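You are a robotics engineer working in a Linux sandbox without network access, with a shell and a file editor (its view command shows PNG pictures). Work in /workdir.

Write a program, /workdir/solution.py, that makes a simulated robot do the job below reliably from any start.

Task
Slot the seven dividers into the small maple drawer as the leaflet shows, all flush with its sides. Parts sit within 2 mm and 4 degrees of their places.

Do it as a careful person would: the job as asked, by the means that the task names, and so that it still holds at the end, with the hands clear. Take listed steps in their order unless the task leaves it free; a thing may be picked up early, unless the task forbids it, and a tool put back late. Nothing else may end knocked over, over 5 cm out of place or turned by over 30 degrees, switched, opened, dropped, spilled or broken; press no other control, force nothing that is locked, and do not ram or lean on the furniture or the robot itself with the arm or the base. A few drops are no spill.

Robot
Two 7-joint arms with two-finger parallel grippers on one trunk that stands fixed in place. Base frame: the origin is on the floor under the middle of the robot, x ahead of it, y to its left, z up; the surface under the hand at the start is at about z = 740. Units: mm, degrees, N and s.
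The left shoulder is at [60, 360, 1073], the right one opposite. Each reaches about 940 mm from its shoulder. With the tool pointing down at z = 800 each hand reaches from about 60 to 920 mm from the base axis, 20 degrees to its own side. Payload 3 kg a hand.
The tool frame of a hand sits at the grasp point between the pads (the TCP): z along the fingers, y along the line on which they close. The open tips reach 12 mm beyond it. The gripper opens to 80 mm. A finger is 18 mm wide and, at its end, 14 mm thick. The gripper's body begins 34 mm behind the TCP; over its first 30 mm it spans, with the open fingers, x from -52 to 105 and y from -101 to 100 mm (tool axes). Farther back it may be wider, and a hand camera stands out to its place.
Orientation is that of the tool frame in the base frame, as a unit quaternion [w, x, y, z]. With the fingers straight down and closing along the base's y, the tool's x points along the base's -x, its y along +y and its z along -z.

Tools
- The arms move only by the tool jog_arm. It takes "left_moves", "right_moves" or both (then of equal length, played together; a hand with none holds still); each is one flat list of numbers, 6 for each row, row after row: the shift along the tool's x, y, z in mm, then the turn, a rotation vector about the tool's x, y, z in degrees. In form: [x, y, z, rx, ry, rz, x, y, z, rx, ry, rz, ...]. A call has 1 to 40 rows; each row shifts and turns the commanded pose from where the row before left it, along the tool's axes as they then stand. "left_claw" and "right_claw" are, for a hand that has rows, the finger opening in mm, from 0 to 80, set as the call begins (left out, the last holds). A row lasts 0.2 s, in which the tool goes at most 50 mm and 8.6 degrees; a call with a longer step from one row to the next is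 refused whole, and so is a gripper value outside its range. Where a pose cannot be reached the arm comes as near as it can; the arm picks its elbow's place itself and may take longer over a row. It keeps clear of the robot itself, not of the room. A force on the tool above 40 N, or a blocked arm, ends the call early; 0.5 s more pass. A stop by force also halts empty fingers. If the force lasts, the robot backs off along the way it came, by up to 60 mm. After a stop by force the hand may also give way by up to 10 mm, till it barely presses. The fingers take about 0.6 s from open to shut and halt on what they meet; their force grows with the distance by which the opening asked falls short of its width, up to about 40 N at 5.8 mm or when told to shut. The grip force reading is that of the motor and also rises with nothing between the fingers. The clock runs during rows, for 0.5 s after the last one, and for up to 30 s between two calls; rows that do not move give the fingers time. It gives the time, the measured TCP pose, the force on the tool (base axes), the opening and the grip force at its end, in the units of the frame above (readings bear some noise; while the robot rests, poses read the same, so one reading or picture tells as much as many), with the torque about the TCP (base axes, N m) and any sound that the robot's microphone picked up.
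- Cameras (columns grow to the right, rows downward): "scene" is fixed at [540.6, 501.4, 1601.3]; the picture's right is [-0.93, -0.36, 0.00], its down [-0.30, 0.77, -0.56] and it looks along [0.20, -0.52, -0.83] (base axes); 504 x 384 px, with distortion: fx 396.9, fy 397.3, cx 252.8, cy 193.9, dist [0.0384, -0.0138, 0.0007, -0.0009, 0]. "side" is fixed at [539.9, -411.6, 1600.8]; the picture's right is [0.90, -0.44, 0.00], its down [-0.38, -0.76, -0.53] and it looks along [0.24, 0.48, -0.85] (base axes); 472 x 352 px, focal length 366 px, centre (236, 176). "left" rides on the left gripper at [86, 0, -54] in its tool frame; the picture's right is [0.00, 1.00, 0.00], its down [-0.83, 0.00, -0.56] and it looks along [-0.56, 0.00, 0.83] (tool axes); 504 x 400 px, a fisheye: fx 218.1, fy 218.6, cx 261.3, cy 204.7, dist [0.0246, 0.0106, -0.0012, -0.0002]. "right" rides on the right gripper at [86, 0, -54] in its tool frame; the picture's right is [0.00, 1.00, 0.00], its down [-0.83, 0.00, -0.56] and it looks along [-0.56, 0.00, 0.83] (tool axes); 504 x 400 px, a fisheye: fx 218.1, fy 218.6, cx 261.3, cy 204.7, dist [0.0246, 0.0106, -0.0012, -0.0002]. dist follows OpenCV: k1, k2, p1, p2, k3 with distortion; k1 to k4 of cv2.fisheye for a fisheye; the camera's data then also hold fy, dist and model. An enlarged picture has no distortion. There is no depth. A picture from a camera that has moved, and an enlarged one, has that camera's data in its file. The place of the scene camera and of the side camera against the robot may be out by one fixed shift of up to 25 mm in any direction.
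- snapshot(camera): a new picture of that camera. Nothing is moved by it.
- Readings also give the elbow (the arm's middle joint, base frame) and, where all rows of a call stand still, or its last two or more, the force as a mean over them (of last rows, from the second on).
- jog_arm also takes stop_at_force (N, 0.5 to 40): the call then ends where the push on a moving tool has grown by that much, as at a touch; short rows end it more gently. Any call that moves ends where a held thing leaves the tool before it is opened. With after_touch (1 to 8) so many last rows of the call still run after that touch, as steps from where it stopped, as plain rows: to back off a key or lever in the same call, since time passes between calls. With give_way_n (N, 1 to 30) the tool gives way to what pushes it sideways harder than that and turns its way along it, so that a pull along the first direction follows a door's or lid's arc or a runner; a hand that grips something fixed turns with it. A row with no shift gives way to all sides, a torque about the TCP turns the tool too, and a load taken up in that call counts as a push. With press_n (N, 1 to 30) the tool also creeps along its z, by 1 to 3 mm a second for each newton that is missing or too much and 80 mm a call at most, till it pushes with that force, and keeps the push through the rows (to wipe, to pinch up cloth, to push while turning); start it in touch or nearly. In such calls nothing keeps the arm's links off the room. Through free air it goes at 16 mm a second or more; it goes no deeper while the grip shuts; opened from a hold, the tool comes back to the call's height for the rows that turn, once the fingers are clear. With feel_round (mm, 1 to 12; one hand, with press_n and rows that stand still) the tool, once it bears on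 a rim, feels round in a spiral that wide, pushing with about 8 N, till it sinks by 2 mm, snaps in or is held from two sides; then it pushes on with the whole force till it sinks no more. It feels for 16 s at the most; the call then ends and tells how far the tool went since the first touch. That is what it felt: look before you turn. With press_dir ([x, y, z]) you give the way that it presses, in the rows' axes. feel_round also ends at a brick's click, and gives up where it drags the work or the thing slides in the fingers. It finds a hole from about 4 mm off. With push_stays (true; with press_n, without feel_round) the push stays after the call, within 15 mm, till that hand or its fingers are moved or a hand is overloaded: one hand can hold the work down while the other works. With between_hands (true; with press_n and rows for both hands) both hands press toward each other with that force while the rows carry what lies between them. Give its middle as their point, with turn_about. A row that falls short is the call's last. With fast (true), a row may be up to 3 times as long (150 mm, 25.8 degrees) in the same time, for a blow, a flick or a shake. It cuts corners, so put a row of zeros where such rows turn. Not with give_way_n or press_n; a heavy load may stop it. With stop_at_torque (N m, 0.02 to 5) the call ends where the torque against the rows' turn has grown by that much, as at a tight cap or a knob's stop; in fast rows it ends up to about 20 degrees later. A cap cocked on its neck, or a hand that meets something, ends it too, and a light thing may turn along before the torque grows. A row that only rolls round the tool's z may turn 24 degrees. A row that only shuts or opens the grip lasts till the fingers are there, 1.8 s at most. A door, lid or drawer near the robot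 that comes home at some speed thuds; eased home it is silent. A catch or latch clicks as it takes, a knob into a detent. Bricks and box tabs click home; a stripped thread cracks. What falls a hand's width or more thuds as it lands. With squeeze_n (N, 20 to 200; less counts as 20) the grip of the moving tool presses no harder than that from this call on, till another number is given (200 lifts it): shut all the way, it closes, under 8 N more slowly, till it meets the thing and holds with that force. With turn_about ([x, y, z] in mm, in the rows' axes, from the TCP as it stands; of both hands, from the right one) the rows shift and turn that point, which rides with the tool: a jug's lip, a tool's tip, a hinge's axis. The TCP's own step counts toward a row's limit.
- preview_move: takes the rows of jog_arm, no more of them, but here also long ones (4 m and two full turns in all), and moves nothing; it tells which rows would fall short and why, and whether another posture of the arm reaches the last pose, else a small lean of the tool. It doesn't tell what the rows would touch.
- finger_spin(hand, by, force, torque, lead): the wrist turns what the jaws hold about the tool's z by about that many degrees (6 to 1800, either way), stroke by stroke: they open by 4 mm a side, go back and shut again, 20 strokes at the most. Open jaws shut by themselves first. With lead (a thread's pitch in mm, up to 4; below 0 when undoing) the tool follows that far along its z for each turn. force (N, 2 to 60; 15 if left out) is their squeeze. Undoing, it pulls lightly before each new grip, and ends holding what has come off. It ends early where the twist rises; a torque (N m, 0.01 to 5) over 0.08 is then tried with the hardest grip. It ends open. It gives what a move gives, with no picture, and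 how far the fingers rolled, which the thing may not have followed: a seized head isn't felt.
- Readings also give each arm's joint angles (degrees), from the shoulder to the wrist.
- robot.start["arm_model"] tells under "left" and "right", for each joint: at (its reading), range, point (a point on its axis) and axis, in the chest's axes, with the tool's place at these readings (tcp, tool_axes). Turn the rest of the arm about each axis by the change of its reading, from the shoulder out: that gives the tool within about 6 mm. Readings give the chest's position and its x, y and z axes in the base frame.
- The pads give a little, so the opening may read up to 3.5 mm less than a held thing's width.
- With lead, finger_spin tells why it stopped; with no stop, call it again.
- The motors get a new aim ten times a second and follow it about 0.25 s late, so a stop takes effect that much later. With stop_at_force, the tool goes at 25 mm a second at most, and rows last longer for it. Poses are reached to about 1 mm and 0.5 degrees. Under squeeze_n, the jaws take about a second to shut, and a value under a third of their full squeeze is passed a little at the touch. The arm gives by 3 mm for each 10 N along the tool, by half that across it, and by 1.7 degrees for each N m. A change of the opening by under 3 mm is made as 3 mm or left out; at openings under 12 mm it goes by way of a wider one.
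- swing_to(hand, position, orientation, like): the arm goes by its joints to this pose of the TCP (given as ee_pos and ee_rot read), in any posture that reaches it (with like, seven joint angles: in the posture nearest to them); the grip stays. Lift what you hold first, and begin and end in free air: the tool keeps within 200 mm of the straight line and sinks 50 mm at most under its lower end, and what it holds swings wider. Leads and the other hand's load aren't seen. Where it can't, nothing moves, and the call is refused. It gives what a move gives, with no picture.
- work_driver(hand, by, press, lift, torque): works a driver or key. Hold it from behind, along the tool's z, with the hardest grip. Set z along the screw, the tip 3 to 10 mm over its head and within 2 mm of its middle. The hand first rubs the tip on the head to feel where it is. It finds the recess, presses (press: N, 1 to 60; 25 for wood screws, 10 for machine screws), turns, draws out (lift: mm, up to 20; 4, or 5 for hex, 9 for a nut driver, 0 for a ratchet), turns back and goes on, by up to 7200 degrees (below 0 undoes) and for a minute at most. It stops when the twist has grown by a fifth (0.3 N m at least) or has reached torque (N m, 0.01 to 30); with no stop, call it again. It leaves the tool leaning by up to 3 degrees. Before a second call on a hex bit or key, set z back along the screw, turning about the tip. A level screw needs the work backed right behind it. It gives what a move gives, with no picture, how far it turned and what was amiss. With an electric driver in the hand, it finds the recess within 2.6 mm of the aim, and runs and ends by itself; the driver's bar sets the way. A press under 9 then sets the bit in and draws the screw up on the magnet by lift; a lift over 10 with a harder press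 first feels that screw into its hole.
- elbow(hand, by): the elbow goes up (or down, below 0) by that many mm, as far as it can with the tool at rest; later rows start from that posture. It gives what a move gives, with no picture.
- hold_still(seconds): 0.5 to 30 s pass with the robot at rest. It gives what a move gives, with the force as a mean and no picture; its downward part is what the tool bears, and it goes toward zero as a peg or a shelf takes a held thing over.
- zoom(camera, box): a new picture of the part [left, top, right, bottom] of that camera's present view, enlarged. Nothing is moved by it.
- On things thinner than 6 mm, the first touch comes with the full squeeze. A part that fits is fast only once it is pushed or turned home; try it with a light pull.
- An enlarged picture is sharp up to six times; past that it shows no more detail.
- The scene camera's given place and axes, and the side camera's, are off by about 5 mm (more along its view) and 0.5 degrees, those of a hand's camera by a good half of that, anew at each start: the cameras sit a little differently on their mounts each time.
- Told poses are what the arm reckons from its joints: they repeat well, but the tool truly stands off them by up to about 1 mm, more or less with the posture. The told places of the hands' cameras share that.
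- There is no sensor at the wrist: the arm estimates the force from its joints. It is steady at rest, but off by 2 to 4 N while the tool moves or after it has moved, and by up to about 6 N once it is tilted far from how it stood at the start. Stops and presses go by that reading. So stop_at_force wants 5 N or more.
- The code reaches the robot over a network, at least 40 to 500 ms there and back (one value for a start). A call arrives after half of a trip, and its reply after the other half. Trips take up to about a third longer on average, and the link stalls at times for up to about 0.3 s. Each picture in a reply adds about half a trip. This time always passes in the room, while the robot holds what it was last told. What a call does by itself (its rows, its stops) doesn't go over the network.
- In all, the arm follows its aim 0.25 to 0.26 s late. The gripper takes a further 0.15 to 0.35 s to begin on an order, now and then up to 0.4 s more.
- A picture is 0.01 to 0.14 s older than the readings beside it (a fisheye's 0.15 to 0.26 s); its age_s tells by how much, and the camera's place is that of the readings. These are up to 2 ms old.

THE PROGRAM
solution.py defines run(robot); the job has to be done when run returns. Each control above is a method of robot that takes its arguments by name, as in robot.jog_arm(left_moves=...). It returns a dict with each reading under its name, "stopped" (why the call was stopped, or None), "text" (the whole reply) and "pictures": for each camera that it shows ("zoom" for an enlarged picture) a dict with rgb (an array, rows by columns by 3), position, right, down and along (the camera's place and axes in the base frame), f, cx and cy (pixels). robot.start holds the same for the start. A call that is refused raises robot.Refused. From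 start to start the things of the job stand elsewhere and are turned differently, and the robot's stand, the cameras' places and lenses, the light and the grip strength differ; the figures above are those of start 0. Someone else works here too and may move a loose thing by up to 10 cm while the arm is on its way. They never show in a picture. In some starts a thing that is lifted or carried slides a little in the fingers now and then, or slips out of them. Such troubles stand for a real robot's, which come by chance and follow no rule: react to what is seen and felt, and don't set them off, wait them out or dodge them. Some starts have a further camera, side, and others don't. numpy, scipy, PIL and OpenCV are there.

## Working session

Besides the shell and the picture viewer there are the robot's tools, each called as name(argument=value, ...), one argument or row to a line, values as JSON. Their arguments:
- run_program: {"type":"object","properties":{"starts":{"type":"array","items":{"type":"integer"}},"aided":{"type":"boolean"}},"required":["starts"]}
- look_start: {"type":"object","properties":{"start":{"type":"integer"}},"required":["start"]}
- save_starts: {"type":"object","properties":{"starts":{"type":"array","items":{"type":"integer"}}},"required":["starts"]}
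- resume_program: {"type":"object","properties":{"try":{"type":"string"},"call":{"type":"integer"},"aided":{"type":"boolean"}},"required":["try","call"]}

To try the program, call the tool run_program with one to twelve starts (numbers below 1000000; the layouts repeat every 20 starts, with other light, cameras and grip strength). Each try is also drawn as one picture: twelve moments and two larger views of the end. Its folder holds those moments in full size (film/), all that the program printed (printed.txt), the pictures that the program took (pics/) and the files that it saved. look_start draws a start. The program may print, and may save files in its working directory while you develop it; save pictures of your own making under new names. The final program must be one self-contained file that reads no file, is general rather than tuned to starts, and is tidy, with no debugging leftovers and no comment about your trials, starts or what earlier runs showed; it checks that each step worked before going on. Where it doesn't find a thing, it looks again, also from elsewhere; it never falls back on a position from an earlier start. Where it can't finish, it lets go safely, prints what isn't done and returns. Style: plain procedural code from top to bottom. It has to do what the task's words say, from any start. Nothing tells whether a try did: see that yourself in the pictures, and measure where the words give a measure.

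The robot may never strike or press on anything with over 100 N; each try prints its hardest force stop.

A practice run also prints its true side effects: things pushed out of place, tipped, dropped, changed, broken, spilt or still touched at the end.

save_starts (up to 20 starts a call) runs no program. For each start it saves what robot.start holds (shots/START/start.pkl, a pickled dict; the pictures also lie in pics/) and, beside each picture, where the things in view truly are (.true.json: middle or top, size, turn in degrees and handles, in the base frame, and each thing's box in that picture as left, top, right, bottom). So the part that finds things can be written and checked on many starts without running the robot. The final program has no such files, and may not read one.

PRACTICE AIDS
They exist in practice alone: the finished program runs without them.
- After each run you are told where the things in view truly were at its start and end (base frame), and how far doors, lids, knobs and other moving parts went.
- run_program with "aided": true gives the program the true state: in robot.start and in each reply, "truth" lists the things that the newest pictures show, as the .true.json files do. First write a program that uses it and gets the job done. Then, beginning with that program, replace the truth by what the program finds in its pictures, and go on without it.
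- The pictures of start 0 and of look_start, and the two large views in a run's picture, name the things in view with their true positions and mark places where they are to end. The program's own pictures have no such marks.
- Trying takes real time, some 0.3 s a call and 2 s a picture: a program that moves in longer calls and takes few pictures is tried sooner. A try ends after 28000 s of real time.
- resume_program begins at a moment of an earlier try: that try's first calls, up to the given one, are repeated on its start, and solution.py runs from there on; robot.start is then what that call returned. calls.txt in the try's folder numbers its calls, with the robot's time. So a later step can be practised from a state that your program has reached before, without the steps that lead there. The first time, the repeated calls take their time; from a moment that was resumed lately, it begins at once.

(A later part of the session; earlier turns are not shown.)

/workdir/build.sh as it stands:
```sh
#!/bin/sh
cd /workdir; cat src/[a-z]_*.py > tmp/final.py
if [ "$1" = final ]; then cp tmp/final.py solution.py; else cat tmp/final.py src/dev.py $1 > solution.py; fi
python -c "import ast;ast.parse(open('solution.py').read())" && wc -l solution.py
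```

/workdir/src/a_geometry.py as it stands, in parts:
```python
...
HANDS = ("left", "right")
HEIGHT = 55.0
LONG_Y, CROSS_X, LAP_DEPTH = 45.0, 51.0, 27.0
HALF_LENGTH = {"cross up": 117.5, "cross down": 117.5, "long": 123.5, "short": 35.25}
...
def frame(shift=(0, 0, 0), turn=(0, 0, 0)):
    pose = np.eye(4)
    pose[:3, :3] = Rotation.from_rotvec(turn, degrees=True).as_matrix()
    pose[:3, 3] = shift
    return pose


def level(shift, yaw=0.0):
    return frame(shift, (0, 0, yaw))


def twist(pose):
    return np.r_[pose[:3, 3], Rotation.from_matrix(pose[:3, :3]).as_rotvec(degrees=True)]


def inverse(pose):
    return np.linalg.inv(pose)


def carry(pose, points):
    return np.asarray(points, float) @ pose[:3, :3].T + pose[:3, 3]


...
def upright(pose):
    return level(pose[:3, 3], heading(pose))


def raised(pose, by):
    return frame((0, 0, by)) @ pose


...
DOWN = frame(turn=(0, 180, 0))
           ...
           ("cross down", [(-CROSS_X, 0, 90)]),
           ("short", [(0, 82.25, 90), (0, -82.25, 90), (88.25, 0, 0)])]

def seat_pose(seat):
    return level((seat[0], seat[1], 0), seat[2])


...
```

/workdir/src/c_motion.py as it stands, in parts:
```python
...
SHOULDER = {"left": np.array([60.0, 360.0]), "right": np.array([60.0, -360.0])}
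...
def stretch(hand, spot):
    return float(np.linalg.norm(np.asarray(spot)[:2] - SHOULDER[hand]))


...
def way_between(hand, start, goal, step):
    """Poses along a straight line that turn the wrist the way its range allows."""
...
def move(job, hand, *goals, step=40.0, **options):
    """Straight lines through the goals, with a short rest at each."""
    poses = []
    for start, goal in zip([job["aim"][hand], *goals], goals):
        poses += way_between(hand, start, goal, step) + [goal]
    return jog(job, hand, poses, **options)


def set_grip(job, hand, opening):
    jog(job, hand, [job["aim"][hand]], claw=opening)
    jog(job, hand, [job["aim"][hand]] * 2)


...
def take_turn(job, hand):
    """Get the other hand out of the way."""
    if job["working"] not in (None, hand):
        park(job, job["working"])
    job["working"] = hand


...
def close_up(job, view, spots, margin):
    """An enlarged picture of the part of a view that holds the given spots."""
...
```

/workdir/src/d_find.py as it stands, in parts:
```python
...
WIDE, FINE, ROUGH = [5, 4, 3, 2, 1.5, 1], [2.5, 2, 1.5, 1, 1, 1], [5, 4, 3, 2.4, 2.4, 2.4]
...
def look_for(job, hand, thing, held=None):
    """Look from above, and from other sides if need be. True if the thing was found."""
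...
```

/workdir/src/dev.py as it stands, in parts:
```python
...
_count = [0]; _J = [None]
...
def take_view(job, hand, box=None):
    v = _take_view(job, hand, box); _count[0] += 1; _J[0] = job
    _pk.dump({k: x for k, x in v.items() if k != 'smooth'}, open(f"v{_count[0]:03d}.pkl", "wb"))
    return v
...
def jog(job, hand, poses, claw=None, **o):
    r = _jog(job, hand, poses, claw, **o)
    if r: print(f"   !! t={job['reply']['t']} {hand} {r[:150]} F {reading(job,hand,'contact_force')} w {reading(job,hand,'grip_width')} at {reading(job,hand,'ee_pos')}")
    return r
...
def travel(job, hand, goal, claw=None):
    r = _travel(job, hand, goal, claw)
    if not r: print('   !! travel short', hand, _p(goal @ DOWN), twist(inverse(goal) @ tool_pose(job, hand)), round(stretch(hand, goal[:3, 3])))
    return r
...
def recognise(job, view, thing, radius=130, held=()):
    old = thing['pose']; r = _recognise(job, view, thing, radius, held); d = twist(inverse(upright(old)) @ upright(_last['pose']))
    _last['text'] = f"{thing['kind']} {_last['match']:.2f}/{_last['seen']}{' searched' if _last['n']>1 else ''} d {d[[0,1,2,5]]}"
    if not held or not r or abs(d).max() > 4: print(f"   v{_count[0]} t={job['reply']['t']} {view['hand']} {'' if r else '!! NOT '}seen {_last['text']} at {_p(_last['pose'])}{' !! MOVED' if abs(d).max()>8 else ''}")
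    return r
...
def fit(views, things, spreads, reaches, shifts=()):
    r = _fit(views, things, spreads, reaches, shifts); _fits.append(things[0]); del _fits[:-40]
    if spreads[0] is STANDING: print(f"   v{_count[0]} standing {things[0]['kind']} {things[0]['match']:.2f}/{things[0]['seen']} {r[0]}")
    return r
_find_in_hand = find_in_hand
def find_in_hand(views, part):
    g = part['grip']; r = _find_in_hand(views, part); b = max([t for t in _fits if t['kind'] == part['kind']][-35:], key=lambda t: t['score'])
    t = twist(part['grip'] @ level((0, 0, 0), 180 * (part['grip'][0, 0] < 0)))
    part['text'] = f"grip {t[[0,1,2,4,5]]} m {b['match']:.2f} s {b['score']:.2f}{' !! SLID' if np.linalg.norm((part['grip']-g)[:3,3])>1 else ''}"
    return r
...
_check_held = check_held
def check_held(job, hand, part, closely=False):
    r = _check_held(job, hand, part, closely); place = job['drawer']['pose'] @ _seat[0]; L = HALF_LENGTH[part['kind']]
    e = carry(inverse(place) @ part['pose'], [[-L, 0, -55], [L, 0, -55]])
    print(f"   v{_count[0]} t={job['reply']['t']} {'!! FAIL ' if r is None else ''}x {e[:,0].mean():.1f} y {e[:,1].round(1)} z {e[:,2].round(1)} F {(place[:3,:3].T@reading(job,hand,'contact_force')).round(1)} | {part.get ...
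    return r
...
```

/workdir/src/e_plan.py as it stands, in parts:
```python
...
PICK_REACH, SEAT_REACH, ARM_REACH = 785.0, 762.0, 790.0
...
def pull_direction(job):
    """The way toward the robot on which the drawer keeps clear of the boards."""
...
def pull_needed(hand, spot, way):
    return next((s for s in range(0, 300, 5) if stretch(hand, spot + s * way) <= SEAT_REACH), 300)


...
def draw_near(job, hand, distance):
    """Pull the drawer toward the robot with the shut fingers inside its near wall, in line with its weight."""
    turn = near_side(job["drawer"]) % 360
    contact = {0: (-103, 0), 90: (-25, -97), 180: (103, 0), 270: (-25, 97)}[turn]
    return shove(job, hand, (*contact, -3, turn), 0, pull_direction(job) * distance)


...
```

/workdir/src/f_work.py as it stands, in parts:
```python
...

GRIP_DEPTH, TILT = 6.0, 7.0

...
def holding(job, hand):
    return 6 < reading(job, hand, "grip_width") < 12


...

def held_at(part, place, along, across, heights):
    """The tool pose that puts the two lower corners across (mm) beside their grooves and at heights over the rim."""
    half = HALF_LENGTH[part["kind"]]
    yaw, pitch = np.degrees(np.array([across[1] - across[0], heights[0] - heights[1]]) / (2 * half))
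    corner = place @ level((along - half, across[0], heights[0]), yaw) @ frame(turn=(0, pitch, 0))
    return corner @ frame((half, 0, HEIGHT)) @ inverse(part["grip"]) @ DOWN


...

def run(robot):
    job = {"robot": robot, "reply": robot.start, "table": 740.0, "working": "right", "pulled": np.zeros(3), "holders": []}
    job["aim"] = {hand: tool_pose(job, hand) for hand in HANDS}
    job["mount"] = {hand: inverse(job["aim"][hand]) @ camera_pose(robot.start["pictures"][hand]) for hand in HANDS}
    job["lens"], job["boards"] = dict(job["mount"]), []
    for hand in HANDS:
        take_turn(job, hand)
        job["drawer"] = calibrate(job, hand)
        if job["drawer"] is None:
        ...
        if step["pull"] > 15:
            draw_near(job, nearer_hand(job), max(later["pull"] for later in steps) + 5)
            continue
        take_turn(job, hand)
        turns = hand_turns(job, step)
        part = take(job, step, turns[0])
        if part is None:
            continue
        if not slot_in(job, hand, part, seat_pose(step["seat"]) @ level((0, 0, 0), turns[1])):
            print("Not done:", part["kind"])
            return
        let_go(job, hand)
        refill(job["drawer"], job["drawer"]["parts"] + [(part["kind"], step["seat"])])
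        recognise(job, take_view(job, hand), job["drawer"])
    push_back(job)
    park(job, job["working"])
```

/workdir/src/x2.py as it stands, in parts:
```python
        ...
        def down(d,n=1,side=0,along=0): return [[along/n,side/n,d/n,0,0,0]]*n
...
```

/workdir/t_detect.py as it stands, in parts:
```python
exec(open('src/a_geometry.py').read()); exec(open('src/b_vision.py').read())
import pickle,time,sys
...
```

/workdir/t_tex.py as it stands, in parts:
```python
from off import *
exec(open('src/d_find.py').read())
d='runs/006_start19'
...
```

```bash
cd /workdir && python - <<'E'
p='src/a_geometry.py'; s=open(p).read()
s=s.replace('''[(0, 82.25, 90), (0, -82.25, 90), (88.25, 0, 0)]''','''[(0, 82.25, -90), (0, -82.25, 90), (88.25, 0, 180)]''')
open(p,'w').write(s)

p='src/d_find.py'; s=open(p).read()
i=s.index('def find_in_hand')
s=s[:i]+'''def find_in_hand(views, part, others, slides):
    """Where a held divider now sits. It can pivot between the pads and slide along them, nothing else."""
    hand_pose, tries = views[0]["tool"] @ DOWN, []
    shape = dict(part["shape"], worth=np.where(part["shape"]["ways"][:, 1] == 1, 5.0, 1.0))
    for slide, pitch in itertools.product(slides, (0, -1.5, 1.5, -3, 3, -5, 5, -7, 7)):
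        trial = {"shape": shape, "pose": hand_pose @ frame((0, 0, slide), (0, pitch, 0)) @ part["grip"]}
        fit(views, [trial] + others, [[1.5, 0.3, 1.2, 0.02, 2, 0.2] if slide else [0.15, 0.3, 0.08, 0.02, 2, 0.2]], FINE)
        pivot = twist(inverse(hand_pose @ part["grip"]) @ trial["pose"])[4]
        trial["score"] *= (0.88 if slide else 1) * (1 - 0.1 * min(abs(pivot), 1.5))
        tries.append(trial)
    best = max(tries, key=lambda trial: trial["score"])
    if best["match"] > 0.5:
        part["grip"] = inverse(hand_pose) @ best["pose"]
    part["pose"] = hand_pose @ part["grip"]
    return best["match"] > 0.5
'''
open(p,'w').write(s)

p='src/f_work.py'; s=open(p).read()
i=s.index('def held_at'); j=s.index('def run(')
s=s[:i]+'''def held_at(part, place, along, first_y, second_y, first_z, second_z, roll):
    """The tool pose that puts the two lower corners so far (mm) beside their grooves and over the rim."""
    half = HALF_LENGTH[part["kind"]]
    yaw, pitch = np.degrees(np.array([second_y - first_y, first_z - second_z]) / (2 * half))
    corner = place @ level((along - half, first_y, first_z), yaw) @ frame(turn=(0, pitch, 0)) @ frame(turn=(roll, 0, 0))
    return corner @ frame((half, 0, HEIGHT)) @ inverse(part["grip"]) @ DOWN


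def guide(job, hand, part, seat, stages, force):
    """Lead a held divider through stages, each a number of rows and the figures of held_at."""
    place = job["drawer"]["pose"] @ seat
    poses = way_between(hand, job["aim"][hand], held_at(part, place, *stages[0][1:]), 5)
    for (_, *start), (rows, *end) in zip(stages, stages[1:]):
        poses += [held_at(part, place, *spot) for spot in np.linspace(start, end, rows + 1)[1:]]
    jog(job, hand, poses + poses[-1:], stop_at_force=force)


def check_held(job, hand, part, slides=(0,)):
    """Look at the held divider and the drawer. Returns the heights of its lower corners over the rim, or None."""
    if not holding(job, hand):
        return None
    view = take_view(job, hand)
    part["pose"] = view["tool"] @ DOWN @ part["grip"]
    if not recognise(job, view, job["drawer"], held=[part]):
        return None
    views = [view, close_up(job, view, carry(view["tool"], [[-36, 0, -6], [58, 0, -6]]), 14)]
    if not find_in_hand(views, part, [job["drawer"]], slides):
        return None
    half = HALF_LENGTH[part["kind"]]
    return carry(inverse(job["drawer"]["pose"]) @ part["pose"], [[-half, 0, -HEIGHT], [half, 0, -HEIGHT]])[:, 2]


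def lean(job, hand, seat):
    """The sense of a roll about the seat's length that leans the hand toward its shoulder."""
    place = job["drawer"]["pose"] @ seat
    return 1 if place[:2, 1] @ (place[:2, 3] - SHOULDER[hand]) > 0 else -1


def enter(job, hand, part, seat, effort):
    """Bring first one end and then the other into its groove. Returns the corners' heights, or None.

    The divider is rolled a little, so that the lower edge of a corner dips into the groove well off its middle
    and is caught by the groove's wall as the corner slides across.
    """
    sense, short = lean(job, hand, seat), part["kind"] == "short"
    y, roll = sense * ((1.6 if short else 2.0) + 0.4 * min(effort, 4)), sense * ROLL
    along, tilt = (2.1, 2.7, 1.5)[effort % 3], 7 if short else 9
    stages = [(0, along, y, y, 2.5), (4, along, y, y, -1.8), (8, along + 0.2, -y, -y, -3),
              (4, along - 0.2, -y / 2, -y / 2, -4.6), (3, 1.1, 0, 0, -5)]
    guide(job, hand, part, seat, [(*stage, stage[-1] + tilt, roll) for stage in stages], 18)
    heights = check_held(job, hand, part)
    if heights is None or heights[0] > -2.5:
        return None
    push = (-1.1, -1.7, -0.6)[effort % 3]
    guide(job, hand, part, seat,
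          [(0, 0.6, 0, 0, -5, 2.5, roll), (3, push, 0, y, -5, 2, roll), (4, push, 0, y, -5, -1.8, roll),
           (8, push - 0.2, 0, -y, -5, -3, roll), (4, push / 2, 0, -y / 2, -6, -5, roll / 2), (3, 0, 0, 0, -7, -7, 0)], 18)
    heights = check_held(job, hand, part)
    return None if heights is None or heights.max() > -3.5 else heights


def lower(job, hand, part, seat, heights):
    """Slide an entered divider down to the floor, wiggling it where the slots meet or it sticks. True if it is down."""
    for effort in range(5):
        depth = -heights.mean()
        at_lap = part["kind"] in ("long", "cross down") and depth < LAP_DEPTH + 2
        start = max(depth - 2, 5) if effort else depth
        catch = LAP_DEPTH - 1 if at_lap and (depth > LAP_DEPTH - 3 or not effort) else start
        stages = [(0, 0, 0, 0, -start), (int(abs(catch - start) / 4) + 1, 0, 0, 0, -catch)]
        for turns in np.arange(1, 25) / 8 if at_lap or effort else []:
            size, angle = (0.9 + 0.3 * effort) * min(1, 3 * turns, 9 - 3 * turns), 2 * np.pi * turns
            stages.append((1, size * np.cos(angle), size * np.sin(angle * 7 / 6), size * np.sin(angle * 5 / 6),
                           -min(catch + 2.5 * turns ** 0.6, HEIGHT + 1)))
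        stages += [(int((HEIGHT + stages[-1][-1]) / 2.5) + 2, 0, 0, 0, -HEIGHT - 2), (2, 0, 0, 0, -HEIGHT - 2)]
        guide(job, hand, part, seat, [(*stage, stage[-1], 0) for stage in stages], 14 + 3 * effort)
        heights = check_held(job, hand, part)
        if heights is None or heights.max() > -2:
            return False
        if heights.mean() < 1.3 - HEIGHT:
            return True
    return False


def slot_in(job, hand, part, seat):
    """Carry a held divider to its seat and slide it home. True if it is down."""
    drawer, effort = job["drawer"], 0

    def hover():
        return held_at(part, upright(drawer["pose"]) @ seat, 2, 0, 0, 28, 36, lean(job, hand, seat) * ROLL)

    for _ in range(12):
        goal = hover()
        if stretch(hand, goal[:3, 3]) > ARM_REACH:
            draw_near(job, HANDS[1 - HANDS.index(hand)], pull_needed(hand, goal[:3, 3], pull_direction(job)) + 10)
            take_turn(job, hand)
            continue
        travel(job, hand, goal)
        if check_held(job, hand, part, SLIDES) is None:
            if not (holding(job, hand) and look_for(job, hand, drawer, part)):
                return False
        elif np.linalg.norm(hover()[:3, 3] - goal[:3, 3]) < 8:
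            heights = enter(job, hand, part, seat, effort)
            if heights is not None and lower(job, hand, part, seat, heights):
                return True
            effort += 1
            draw_out(job, hand, goal[2, 3])
    return False


def draw_out(job, hand, height):
    here = job["aim"][hand]
    move(job, hand, raised(here, max(0, height - here[2, 3])), step=5)


def let_go(job, hand):
    set_grip(job, hand, 24)
    travel(job, hand, raised(job["aim"][hand], 70))


'''+s[j:]
s=s.replace("GRIP_DEPTH, TILT = 6.0, 7.0","GRIP_DEPTH, ROLL = 6.0, 5.0\nSLIDES = (0, -2.5, -5, -8, 2.5)")
s=s.replace('''        if not slot_in(job, hand, part, seat_pose(step["seat"]) @ level((0, 0, 0), turns[1])):''','''        part["grip"] = part["grip"] @ level((0, 0, 0), turns[1])
        if not slot_in(job, hand, part, seat_pose(step["seat"])):''')
open(p,'w').write(s)

p='src/dev.py'; s=open(p).read()
s=s.replace('''def find_in_hand(views, part):
    g = part['grip']; r = _find_in_hand(views, part); b = max([t for t in _fits if t['kind'] == part['kind']][-35:], key=lambda t: t['score'])''','''def find_in_hand(views, part, others, slides):
    g = part['grip']; del _fits[:]; r = _find_in_hand(views, part, others, slides); b = max(_fits, key=lambda t: t['score'])
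    _pk.dump((part['kind'], g, part['grip'], slides, [(o['kind'], o['parts'], o['pose']) for o in others]), open(f"h{_count[0]:03d}.pkl", "wb"))''')
s=s.replace("del _fits[:-40]","del _fits[:-400]")
s=s.replace('''def check_held(job, hand, part, closely=False):
    r = _check_held(job, hand, part, closely)''','''def check_held(job, hand, part, slides=(0,)):
    r = _check_held(job, hand, part, slides)''')
s=s.replace('''print(f"   v{_count[0]} t={job['reply']['t']} {'!! FAIL ' if''','''print(f"   {'H' if len(slides)>1 else ' '} v{_count[0]} t={job['reply']['t']} {'!! FAIL ' if''')
s+='''_enter = enter; _stats = {'enter': 0, 'entered': 0}
def enter(job, hand, part, seat, effort):
    r = _enter(job, hand, part, seat, effort); _stats['enter'] += 1; _stats['entered'] += r is not None
    if r is None: print('   !! entry failed', part['kind'], effort)
    return r
_run = run
def run(robot):
    t = _time.time()
    try: _run(robot)
    finally:
        for c in ('scene',): robot.snapshot(camera=c)
        print('#' * 1500); print('stats', _stats, 'real', round(_time.time() - t), 'cpu', round(_time.process_time()))
'''
open(p,'w').write(s)
E
cat > src/x6.py <<'E'
_enter6 = enter; _held_at = held_at; _err = np.zeros(6); _rng = np.random.default_rng(1)
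def held_at(part, place, *spot): return _held_at(part, place, *(np.array(spot, float) + _err))
def enter(job, hand, part, seat, effort):
    if effort == 0:
        for k in range(3):
            top = job['aim'][hand].copy(); e = _rng.uniform(-1, 1, 5) * [.5, .9, .9, .5, .5]
            if part['kind'] == 'short': e[2] = e[1]; e[4] = e[3]
            _err[:5] = e; print('   -- injected', e)
            _enter6(job, hand, part, seat, 0); _err[:] = 0
            draw_out(job, hand, top[2, 3]); travel(job, hand, top); check_held(job, hand, part, SLIDES)
    return _enter6(job, hand, part, seat, effort)
E
./build.sh src/x6.py
```

```text
1014 solution.py
```

run_program(
  starts=[19,0],
)

```text
start 19: the program ran to its end; ended at 873 s after 420 calls; force stops 0; side effects: none; picture: runs/011_start19/film.png
truly, at the start (base frame, mm): small maple drawer middle [603.0, -11.0, 782.0], turned -89.0 degrees; cross divider middle [571.0, 201.0, 773.0], turned -7.0 degrees; long divider middle [578.0, 256.0, 773.0], turned -7.0 degrees; long divider middle [595.0, -265.0, 773.0], turned 0.0 degrees; cross divider middle [595.0, -210.0, 773.0], turned 0.0 degrees; short divider middle [525.0, 318.0, 773.0], turned -7.0 degrees; short divider middle [535.0, -320.0, 773.0], turned 0.0 degrees; short divider middle [655.0, -320.0, 773.0], turned 0.0 degrees; left divider board middle [578.0, 256.0, 751.0], turned -97.0 degrees; right divider board middle [595.0, -265.0, 751.0], turned -90.0 degrees; drawer leaflet middle [873.0, 0.0, 873.0], turned -90.0 degrees
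truly, at the end (base frame, mm): small maple drawer middle [600.0, -10.0, 782.0], turned -88.0 degrees; cross divider middle [672.0, -8.0, 775.0], turned -88.0 degrees; long divider middle [620.0, 36.0, 775.0], turned 2.0 degrees; long divider middle [623.0, -54.0, 775.0], turned 2.0 degrees; cross divider middle [570.0, -11.0, 775.0], turned 92.0 degrees; short divider middle [619.0, 73.0, 775.0], turned -88.0 degrees; short divider middle [709.0, -7.0, 775.0], turned 1.0 degrees; short divider middle [624.0, -92.0, 775.0], turned 91.0 degrees; left divider board middle [578.0, 256.0, 751.0], turned -97.0 degrees; right divider board middle [595.0, -265.0, 751.0], turned -90.0 degrees
   H v211 t=840.0 x 3.0 y [-1.7 -1.2] z [27.7 36.9] F [-0.  -0.2  0.7] | grip [-0.35  0.68  5.31  0.69  0.19] m 0.91 s 1.09 | drawer 0.75/1215 d [ 0.21 -0.33  0.12  0.07] | miss [-0.1  0.4  0.  -0.   0.2 -0.1]
     v213 t=848.1 x 1.0 y [-0.  -0.1] z [-5.5  1.8] F [ 0.  -2.1  2.6] | grip [-0.3   0.63  5.26  0.65  0.17] m 0.94 s 1.00 | drawer 0.77/1005 d [-0.12  0.21 -0.03 -0.02] | miss [ 0.   0.2  0.2 -0.1  0.2  0.1]
     v215 t=854.7 x -0.3 y [-0.5  0. ] z [-7.4 -7.2] F [-0.2 -0.9  1.7] | grip [-0.39  0.72  5.29  0.96  0.3 ] m 0.91 s 0.90 | drawer 0.80/920 d [-0.27 -0.05  0.16 -0.05] | miss [-0.3  0.1  0.2  0.1 -0.2 -0.3]
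     v217 t=861.8 x -0.2 y [ 0.  -0.1] z [-54.9 -55.3] F [ 1.5 -1.4  5.3] | grip [-0.55  0.65  5.27  0.52  0.27] m 0.94 s 1.16 | drawer 0.81/639 d [ 0.23  0.22 -0.18 -0.03] | miss [-0.2  0.3 -1.9  0.1 -0.   0.1]
   v218 t=867.5 right seen drawer 0.78/1057 d [-0.03 -0.29  0.14  0.03] at [621.18  -9.44 803.68   1.79]
############################################################################################################################################################################################################################################################################################################################################################################################################################################################################################################################################################################################################################################################################################################################################################################################################################################################################################################################################################################################################################################################################################################################################################################################################################################################################################################################################################################################################################################################################################################################################################
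stats {'enter': 28, 'entered': 27} real 1235 cpu 88

start 0: the program ran to its end; ended at 729 s after 363 calls; force stops 0; side effects: none; picture: runs/011_start0/film.png
truly, at the start (base frame, mm): small maple drawer middle [800.0, 38.0, 782.0], turned -88.0 degrees; cross divider middle [783.0, 245.0, 773.0], turned -4.0 degrees; long divider middle [788.0, 300.0, 773.0], turned -4.0 degrees; long divider middle [795.0, -213.0, 773.0], turned -2.0 degrees; cross divider middle [797.0, -158.0, 773.0], turned -2.0 degrees; short divider middle [732.0, 359.0, 773.0], turned -4.0 degrees; short divider middle [733.0, -265.0, 773.0], turned -2.0 degrees; short divider middle [853.0, -270.0, 773.0], turned -2.0 degrees; right divider board middle [795.0, -213.0, 751.0], turned -92.0 degrees; left divider board middle [788.0, 300.0, 751.0], turned -94.0 degrees
truly, at the end (base frame, mm): small maple drawer middle [592.0, 30.0, 782.0], turned -88.0 degrees; cross divider middle [664.0, 32.0, 775.0], turned -88.0 degrees; long divider middle [612.0, 75.0, 775.0], turned 2.0 degrees; long divider middle [615.0, -14.0, 775.0], turned 2.0 degrees; cross divider middle [562.0, 29.0, 775.0], turned 92.0 degrees; short divider middle [611.0, 113.0, 775.0], turned -88.0 degrees; short divider middle [733.0, -265.0, 773.0], turned -2.0 degrees; short divider middle [616.0, -52.0, 775.0], turned 92.0 degrees; right divider board middle [795.0, -213.0, 751.0], turned -92.0 degrees; left divider board middle [788.0, 300.0, 751.0], turned -94.0 degrees
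 grip [14.12  0.94  5.81  0.44 -0.01] m 0.90 s 0.95 | drawer 0.82/886 d [-0.14 -0.27  0.07  0.04] | miss [ 0.5  0.3 -0.2 -0.1 -0.  -0.1]
     v185 t=721.3 x -0.2 y [0.1 0.1] z [-6.9 -6.2] F [-2.1 -0.5 -0.3] | grip [13.92  0.91  6.17  0.01 -0.13] m 0.88 s 0.83 | drawer 0.84/903 d [0.14 0.36 0.04 0.04] | miss [ 0.2 -0.1 -0.1 -0.   0.  -0.2]
   !! t=723.9 right stopped in row 7 (right hand): the held thing left the tool; the commanded pose is now the measured one F [ 1.4 -2.2  2.2] w 0.0 at [616.2 -65.4 833.3]
     v185 t=723.9 !! FAIL x -0.2 y [0.1 0.1] z [-6.9 -6.2] F [-2.2 -1.3  2.2] | grip [13.92  0.91  6.17  0.01 -0.13] m 0.88 s 0.83 | drawer 0.84/903 d [0.14 0.36 0.04 0.04] | miss [ 0. -0.  0. -0. -0.  0.]
   H v185 t=728.7 !! FAIL x -0.2 y [0.1 0.1] z [-6.9 -6.2] F [-0.1 -0.8  0.5] | grip [13.92  0.91  6.17  0.01 -0.13] m 0.88 s 0.83 | drawer 0.84/903 d [0.14 0.36 0.04 0.04] | miss [ 0.1  0.2 -0.1 -0.1 -0.1 -0.1]
Not done: short
#############################################################################################################################################################################################################################################################################################################################################################################################################################################################################################################################################################################################################################################################################################################################################################################################################################################################################################################################################################################################################################################################################################################################################################################################################################################################################################################################################################################################################################################################################################################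###############################################
stats {'enter': 24, 'entered': 23} real 1033 cpu 75
```

```bash
cd /workdir; grep -n -B3 -A1 '!!' runs/011_start19/printed.txt | cut -c1-230 | tail -40; echo; grep -E '==|!!|shove|taken' runs/011_start0/printed.txt | cut -c1-230; echo; tail -32 runs/011_start0/printed.txt | cut -c1-230
```

```text
4-   v4 sight 0.83/1051 [626.31  -2.37 807.23   1.49]
5-   v5 sight 0.80/1140 [619.98 -15.5  807.71   1.53]
6-calibrate left [-2.57  2.04  7.41 -0.28 -0.19  0.04] (array([624.79,  -9.81, 803.  ,   1.33]), np.float64(0.79))
7:   v6 t=30.1 left seen board 0.69/601 searched d [-46.64  -4.1    0.94  -6.87] at [578.15 256.09 800.94  -6.87] !! MOVED
8-   v7 sight 0.78/1135 [623.93  -9.89 801.82   1.38]
--
16-   v15 sight 0.85/1074 [624.27 -10.12 801.07   1.4 ]
17-   v16 sight 0.77/1171 [624.8   -9.72 801.74   1.45]
18-calibrate right [ 0.13 -0.18 -1.83 -0.39 -0.03 -0.26] (array([624.44, -10.03, 803.49,   1.68]), np.float64(0.8))
19:   v17 t=88.4 right seen board 0.72/671 searched d [-29.39  15.19   0.74   0.19] at [ 595.05 -264.83  801.23    0.19] !! MOVED
20-== t=92.2 left ('cross up', (0, -55, 0)) -> (51.0, 0, 90) turn 0 pull 0 cpu 18
--
133-   H v172 t=699.3 x 3.2 y [1.4 1.2] z [27.5 35.7] F [ 3.6 -1.1  1.3] | grip [ 0.77  0.72  5.77 -0.22  0.37] m 0.92 s 1.01 | drawer 0.86/1158 d [ 0.37 -0.1  -0.05 -0.07] | miss [-0.1 -0.2  0.3 -0.2  0.1  0. ]
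134-   -- injected [ 0.16 -0.46 -0.46 -0.29 -0.29]
135-     v174 t=707.3 x 2.0 y [-1.2 -1.5] z [-0.3  6.2] F [4.9 3.7 8.2] | grip [0.69 0.75 5.81 0.1  0.31] m 0.93 s 0.90 | drawer 0.80/979 d [-0.35  0.02  0.33  0.09] | miss [-1.9 -0.8 -4.9  0.3  0.2 -0. ]
136:   !! entry failed short 0
137-   H v176 t=712.4 x 1.8 y [1.4 1.1] z [28.2 35.4] F [2.1 2.4 0.5] | grip [0.56 0.71 5.93 0.6  0.3 ] m 0.97 s 1.00 | drawer 0.86/1155 d [ 0.06 -0.1  -0.27 -0.08] | miss [ 0.3 -0.1  0.  -0.1  0.1  0. ]

   v6 t=29.7 left seen board 0.71/609 searched d [-34.16  -8.97   1.04  -4.25] at [787.09 300.38 799.9   -4.25] !! MOVED
   v12 t=61.9 right seen board 0.73/669 searched d [-26.51  18.42   0.67  -2.55] at [ 795.09 -212.63  799.7    -2.55] !! MOVED
== shove left (-103, 0, -3, 0) [-204.92   -5.86   -0.  ]
   shoved True [-202.58   -6.6     0.  ] [618.74  32.66 802.56   1.8 ]
== t=88.8 left ('cross up', (0, -55, 0)) -> (51.0, 0, 90) turn 0 pull 0 cpu 12
   taken 8.6 39.8 [-0.07  0.    5.74  0.    0.05  0.  ]
   !! entry failed cross up 0
== t=192.6 left ('long', (0, 0, 0)) -> (0, 45.0, 0) turn 0 pull 0 cpu 24
   taken 8.6 40.4 [-0.16  0.    5.72  0.   -0.04  0.  ]
== t=305.3 right ('long', (0, 0, 0)) -> (0, -45.0, 0) turn 0 pull 0 cpu 35
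   taken 8.6 39.9 [-0.3   0.    5.56  0.   -0.08  0.  ]
   H v76 t=322.6 x 3.1 y [1.1 1.3] z [26.9 37.2] F [ 1.4 -0.9  0.2] | grip [ 0.1   0.95  5.69 -0.54 -0.13] m 0.92 s 0.89 !! SLID | drawer 0.82/1060 d [ 0.28 -0.19 -0.34 -0.24] | miss [-0.4 -0.   0.4 -0.  -0.   0.1]
== t=412.6 right ('cross down', (0, 55, 0)) -> (-51.0, 0, 90) turn 0 pull 0 cpu 46
   taken 8.6 40.1 [-0.55  0.    5.85  0.    0.19  0.  ]
   H v105 t=430.9 x 2.9 y [ 1.2 -0.1] z [28.9 35.6] F [-1.9  0.7  0. ] | grip [-0.18  0.97  5.89  0.46 -0.08] m 0.89 s 0.71 !! SLID | drawer 0.79/1311 d [-0.44 -0.88 -0.3   0.03] | miss [ 0.1 -0.2 -0.  -0.1 -0.   0.2]
   H v117 t=470.7 x 3.7 y [ 0.1 -0. ] z [22.2 30. ] F [-1.8 -0.4  0.5] | grip [ 0.06  0.96 -0.74  0.15 -0.04] m 0.87 s 0.55 !! SLID | drawer 0.79/1307 d [ 0.    0.26 -0.28 -0.01] | miss [-0.1 -0.1 -0.2 -0.1  0.1 -0.1]
== t=525.7 left ('short', (-60, 55, 0)) -> (0, 82.25, -90) turn 0 pull 0 cpu 58
   taken 8.6 39.3 [0.04 0.   5.91 0.   0.11 0.  ]
== t=632.5 right ('short', (60, -55, 0)) -> (0, -82.25, 90) turn 0 pull 0 cpu 68
   taken 8.6 39.8 [13.86  0.    5.69  0.   -0.1   0.  ]
   H v163 t=651.0 x 2.6 y [0.2 0.1] z [28.4 35.2] F [-2.7 -0.7  0.9] | grip [15.02  0.9   5.52  0.7  -0.07] m 0.94 s 0.82 !! SLID | drawer 0.84/1124 d [ 0.01 -0.73 -0.48 -0.25] | miss [ 0.3 -0.3  0.5  0.1  0.1  0.1]
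   !! t=723.9 right stopped in row 7 (right hand): the held thing left the tool; the commanded pose is now the measured one F [ 1.4 -2.2  2.2] w 0.0 at [616.2 -65.4 833.3]
     v185 t=723.9 !! FAIL x -0.2 y [0.1 0.1] z [-6.9 -6.2] F [-2.2 -1.3  2.2] | grip [13.92  0.91  6.17  0.01 -0.13] m 0.88 s 0.83 | drawer 0.84/903 d [0.14 0.36 0.04 0.04] | miss [ 0. -0.  0. -0. -0.  0.]
   H v185 t=728.7 !! FAIL x -0.2 y [0.1 0.1] z [-6.9 -6.2] F [-0.1 -0.8  0.5] | grip [13.92  0.91  6.17  0.01 -0.13] m 0.88 s 0.83 | drawer 0.84/903 d [0.14 0.36 0.04 0.04] | miss [ 0.1  0.2 -0.1 -0.1 -0.1 -0.1]

     v148 t=590.7 x 0.8 y [ 0.1 -0.4] z [-4.7  2. ] F [-0.3  2.1 -2. ] | grip [ 0.13  0.38  5.78 -0.26 -0.01] m 0.89 s 0.86 | drawer 0.80/922 d [0.05 0.12 0.05 0.06] | miss [-0.4 -0.  -0.2 -0.1 -0.1  0.4]
     v150 t=597.1 x 0.4 y [ 0. -0.] z [-7.  -7.2] F [-0.9  0.7 -2.7] | grip [ 0.4   0.33  5.9   0.17 -0.04] m 0.94 s 0.82 | drawer 0.81/940 d [-0.16  0.33  0.41  0.05] | miss [-0.3  0.1 -0.3  0.1 -0.2 -0. ]
   H v152 t=602.3 x 4.7 y [3.2 2.3] z [27.8 36.2] F [-0.6 -0.7 -1.8] | grip [0.48 0.35 5.99 0.03 0.05] m 0.91 s 1.02 | drawer 0.83/1138 d [-0.21  0.07 -0.32  0.08] | miss [ 0.2  0.1 -0.2 -0.2 -0.2 -0. ]
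     v154 t=610.0 x 1.6 y [ 0.1 -0.3] z [-4.6  2.1] F [-0.2  0.3 -2.1] | grip [0.89 0.37 5.9  0.34 0.  ] m 0.91 s 0.94 | drawer 0.78/927 d [ 0.08  0.05 -0.15 -0.03] | miss [-0.4  0.2 -0.1  0.   0.1  0.3]
     v156 t=616.3 x 0.7 y [ 0.  -0.1] z [-7.7 -7.4] F [-0.5  1.2  0.1] | grip [ 0.99  0.31  5.79  0.12 -0.  ] m 0.97 s 0.95 | drawer 0.80/935 d [0.   0.52 0.22 0.13] | miss [0.1 0.  0.1 0.2 0.1 0. ]
     v158 t=622.9 x 0.5 y [-0.3 -0.5] z [-55.2 -54.9] F [-0.4 -0.7  1.4] | grip [ 0.86  0.27  5.66 -0.12  0.  ] m 0.98 s 1.42 | drawer 0.85/473 d [ 0.19 -0.56  0.13  0.1 ] | miss [-0.9 -0.  -1.9  0.1  0.   0.1]
   v159 t=627.6 left seen drawer 0.78/1111 d [-0.54  0.72 -0.24 -0.03] at [612.7   31.93 802.66   1.83]
== t=632.5 right ('short', (60, -55, 0)) -> (0, -82.25, 90) turn 0 pull 0 cpu 68
   v160 t=637.0 right seen board 0.74/186 d [-0.08  0.05 -0.45 -0.  ] at [ 795.03 -212.    799.46   -2.52]
   v161 standing short 0.80/100 [ 0.19  0.23  0.48 -0.    0.01  0.09]
   taken 8.6 39.8 [13.86  0.    5.69  0.   -0.1   0.  ]
   H v163 t=651.0 x 2.6 y [0.2 0.1] z [28.4 35.2] F [-2.7 -0.7  0.9] | grip [15.02  0.9   5.52  0.7  -0.07] m 0.94 s 0.82 !! SLID | drawer 0.84/1124 d [ 0.01 -0.73 -0.48 -0.25] | miss [ 0.3 -0.3  0.5  0.1  0.1  0.1]
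   -- injected [-0.48  0.31  0.31  0.33  0.33]
     v165 t=658.6 x 0.3 y [0.3 0.2] z [-4.8  3. ] F [-1.1 -0.4  1.7] | grip [14.39  0.94  6.12  0.45 -0.03] m 0.94 s 0.83 | drawer 0.79/889 d [-0.05  0.08  0.51  0.06] | miss [-0.  -0.3 -0.1 -0.  -0.3  0.1]
     v167 t=664.9 x 0.3 y [0.4 0.3] z [-6.6 -6.1] F [ 0.1 -0.9  0.9] | grip [14.54  0.92  5.77  0.13 -0.11] m 0.84 s 0.72 | drawer 0.83/901 d [ 0.12 -0.34 -0.16  0.04] | miss [ 0.1 -0.3 -0.3 -0.2  0.   0. ]
   H v169 t=669.9 x 3.4 y [ 0.  -0.1] z [28.3 35.8] F [-1.9  0.3  0.8] | grip [14.78  0.93  5.38  0.37 -0.07] m 0.96 s 1.10 | drawer 0.84/1127 d [ 0.01  0.04 -0.08 -0.1 ] | miss [-0.  -0.4 -0.1  0.1  0.   0.3]
   -- injected [ 0.16 -0.46 -0.46 -0.29 -0.29]
     v171 t=677.5 x 0.8 y [ 0.1 -0.2] z [-4.4  2.5] F [-0.6 -0.4  1.4] | grip [14.46  0.91  5.69  0.64 -0.08] m 0.91 s 0.87 | drawer 0.80/893 d [-0.15 -0.21  0.09  0.03] | miss [-0.1  0.3 -0.7  0.   0.   0.2]
     v173 t=683.8 x 0.1 y [ 0.1 -0.1] z [-7.6 -6.4] F [-2.1  2.2  1.2] | grip [14.18  0.91  6.01 -0.07 -0.19] m 0.87 s 0.78 | drawer 0.84/899 d [ 0.06 -0.06  0.02  0.05] | miss [ 0.8  0.2  0.1  0.  -0.1  0. ]
   H v175 t=688.7 x 3.3 y [0.7 0.5] z [28.7 36.5] F [-3.6 -1.1  0.1] | grip [14.28  0.91  5.96 -0.1  -0.15] m 0.95 s 1.02 | drawer 0.86/1123 d [ 0.19  0.01  0.06 -0.06] | miss [ 0.  -0.1 -0.2 -0.1  0.2  0.2]
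   -- injected [-0.44  0.59  0.59 -0.12 -0.12]
     v177 t=696.3 x 0.3 y [0.4 0.8] z [-4.9  1.8] F [-1.9  1.9  0.3] | grip [14.43  0.93  5.6   0.33 -0.06] m 0.90 s 0.95 | drawer 0.82/882 d [ 0.22 -0.06 -0.1   0.05] | miss [ 0.2 -0.4 -0.2  0.2 -0.1 -0.2]
     v179 t=702.6 x -0.0 y [0.6 0.6] z [-6.6 -5.7] F [-2.2  1.1  0.5] | grip [14.24  0.91  5.97 -0.02 -0.12] m 0.84 s 0.76 | drawer 0.84/901 d [-0.21 -0.34 -0.12 -0.01] | miss [ 0.4  0.1 -0.3 -0.1 -0.3 -0.1]
   H v181 t=707.6 x 3.7 y [0.2 0.6] z [28.5 36.3] F [-2.4 -0.4 -0.4] | grip [14.45  0.92  5.53  0.3  -0.09] m 0.96 s 0.97 | drawer 0.84/1121 d [-0.06  0.08  0.08 -0.07] | miss [ 0.1 -0.2 -0.  -0.  -0.3 -0.2]
     v183 t=715.1 x 0.2 y [0.3 0.4] z [-4.8  2.2] F [-1.3 -1.7  1.6] | grip [14.12  0.94  5.81  0.44 -0.01] m 0.90 s 0.95 | drawer 0.82/886 d [-0.14 -0.27  0.07  0.04] | miss [ 0.5  0.3 -0.2 -0.1 -0.  -0.1]
     v185 t=721.3 x -0.2 y [0.1 0.1] z [-6.9 -6.2] F [-2.1 -0.5 -0.3] | grip [13.92  0.91  6.17  0.01 -0.13] m 0.88 s 0.83 | drawer 0.84/903 d [0.14 0.36 0.04 0.04] | miss [ 0.2 -0.1 -0.1 -0.   0.  -0.2]
   !! t=723.9 right stopped in row 7 (right hand): the held thing left the tool; the commanded pose is now the measured one F [ 1.4 -2.2  2.2] w 0.0 at [616.2 -65.4 833.3]
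     v185 t=723.9 !! FAIL x -0.2 y [0.1 0.1] z [-6.9 -6.2] F [-2.2 -1.3  2.2] | grip [13.92  0.91  6.17  0.01 -0.13] m 0.88 s 0.83 | drawer 0.84/903 d [0.14 0.36 0.04 0.04] | miss [ 0. -0.  0. -0. -0.  0.]
   H v185 t=728.7 !! FAIL x -0.2 y [0.1 0.1] z [-6.9 -6.2] F [-0.1 -0.8  0.5] | grip [13.92  0.91  6.17  0.01 -0.13] m 0.88 s 0.83 | drawer 0.84/903 d [0.14 0.36 0.04 0.04] | miss [ 0.1  0.2 -0.1 -0.1 -0.1 -0.1]
Not done: short
######################################################################################################################################################################################################################################
stats {'enter': 24, 'entered': 23} real 1033 cpu 75
```

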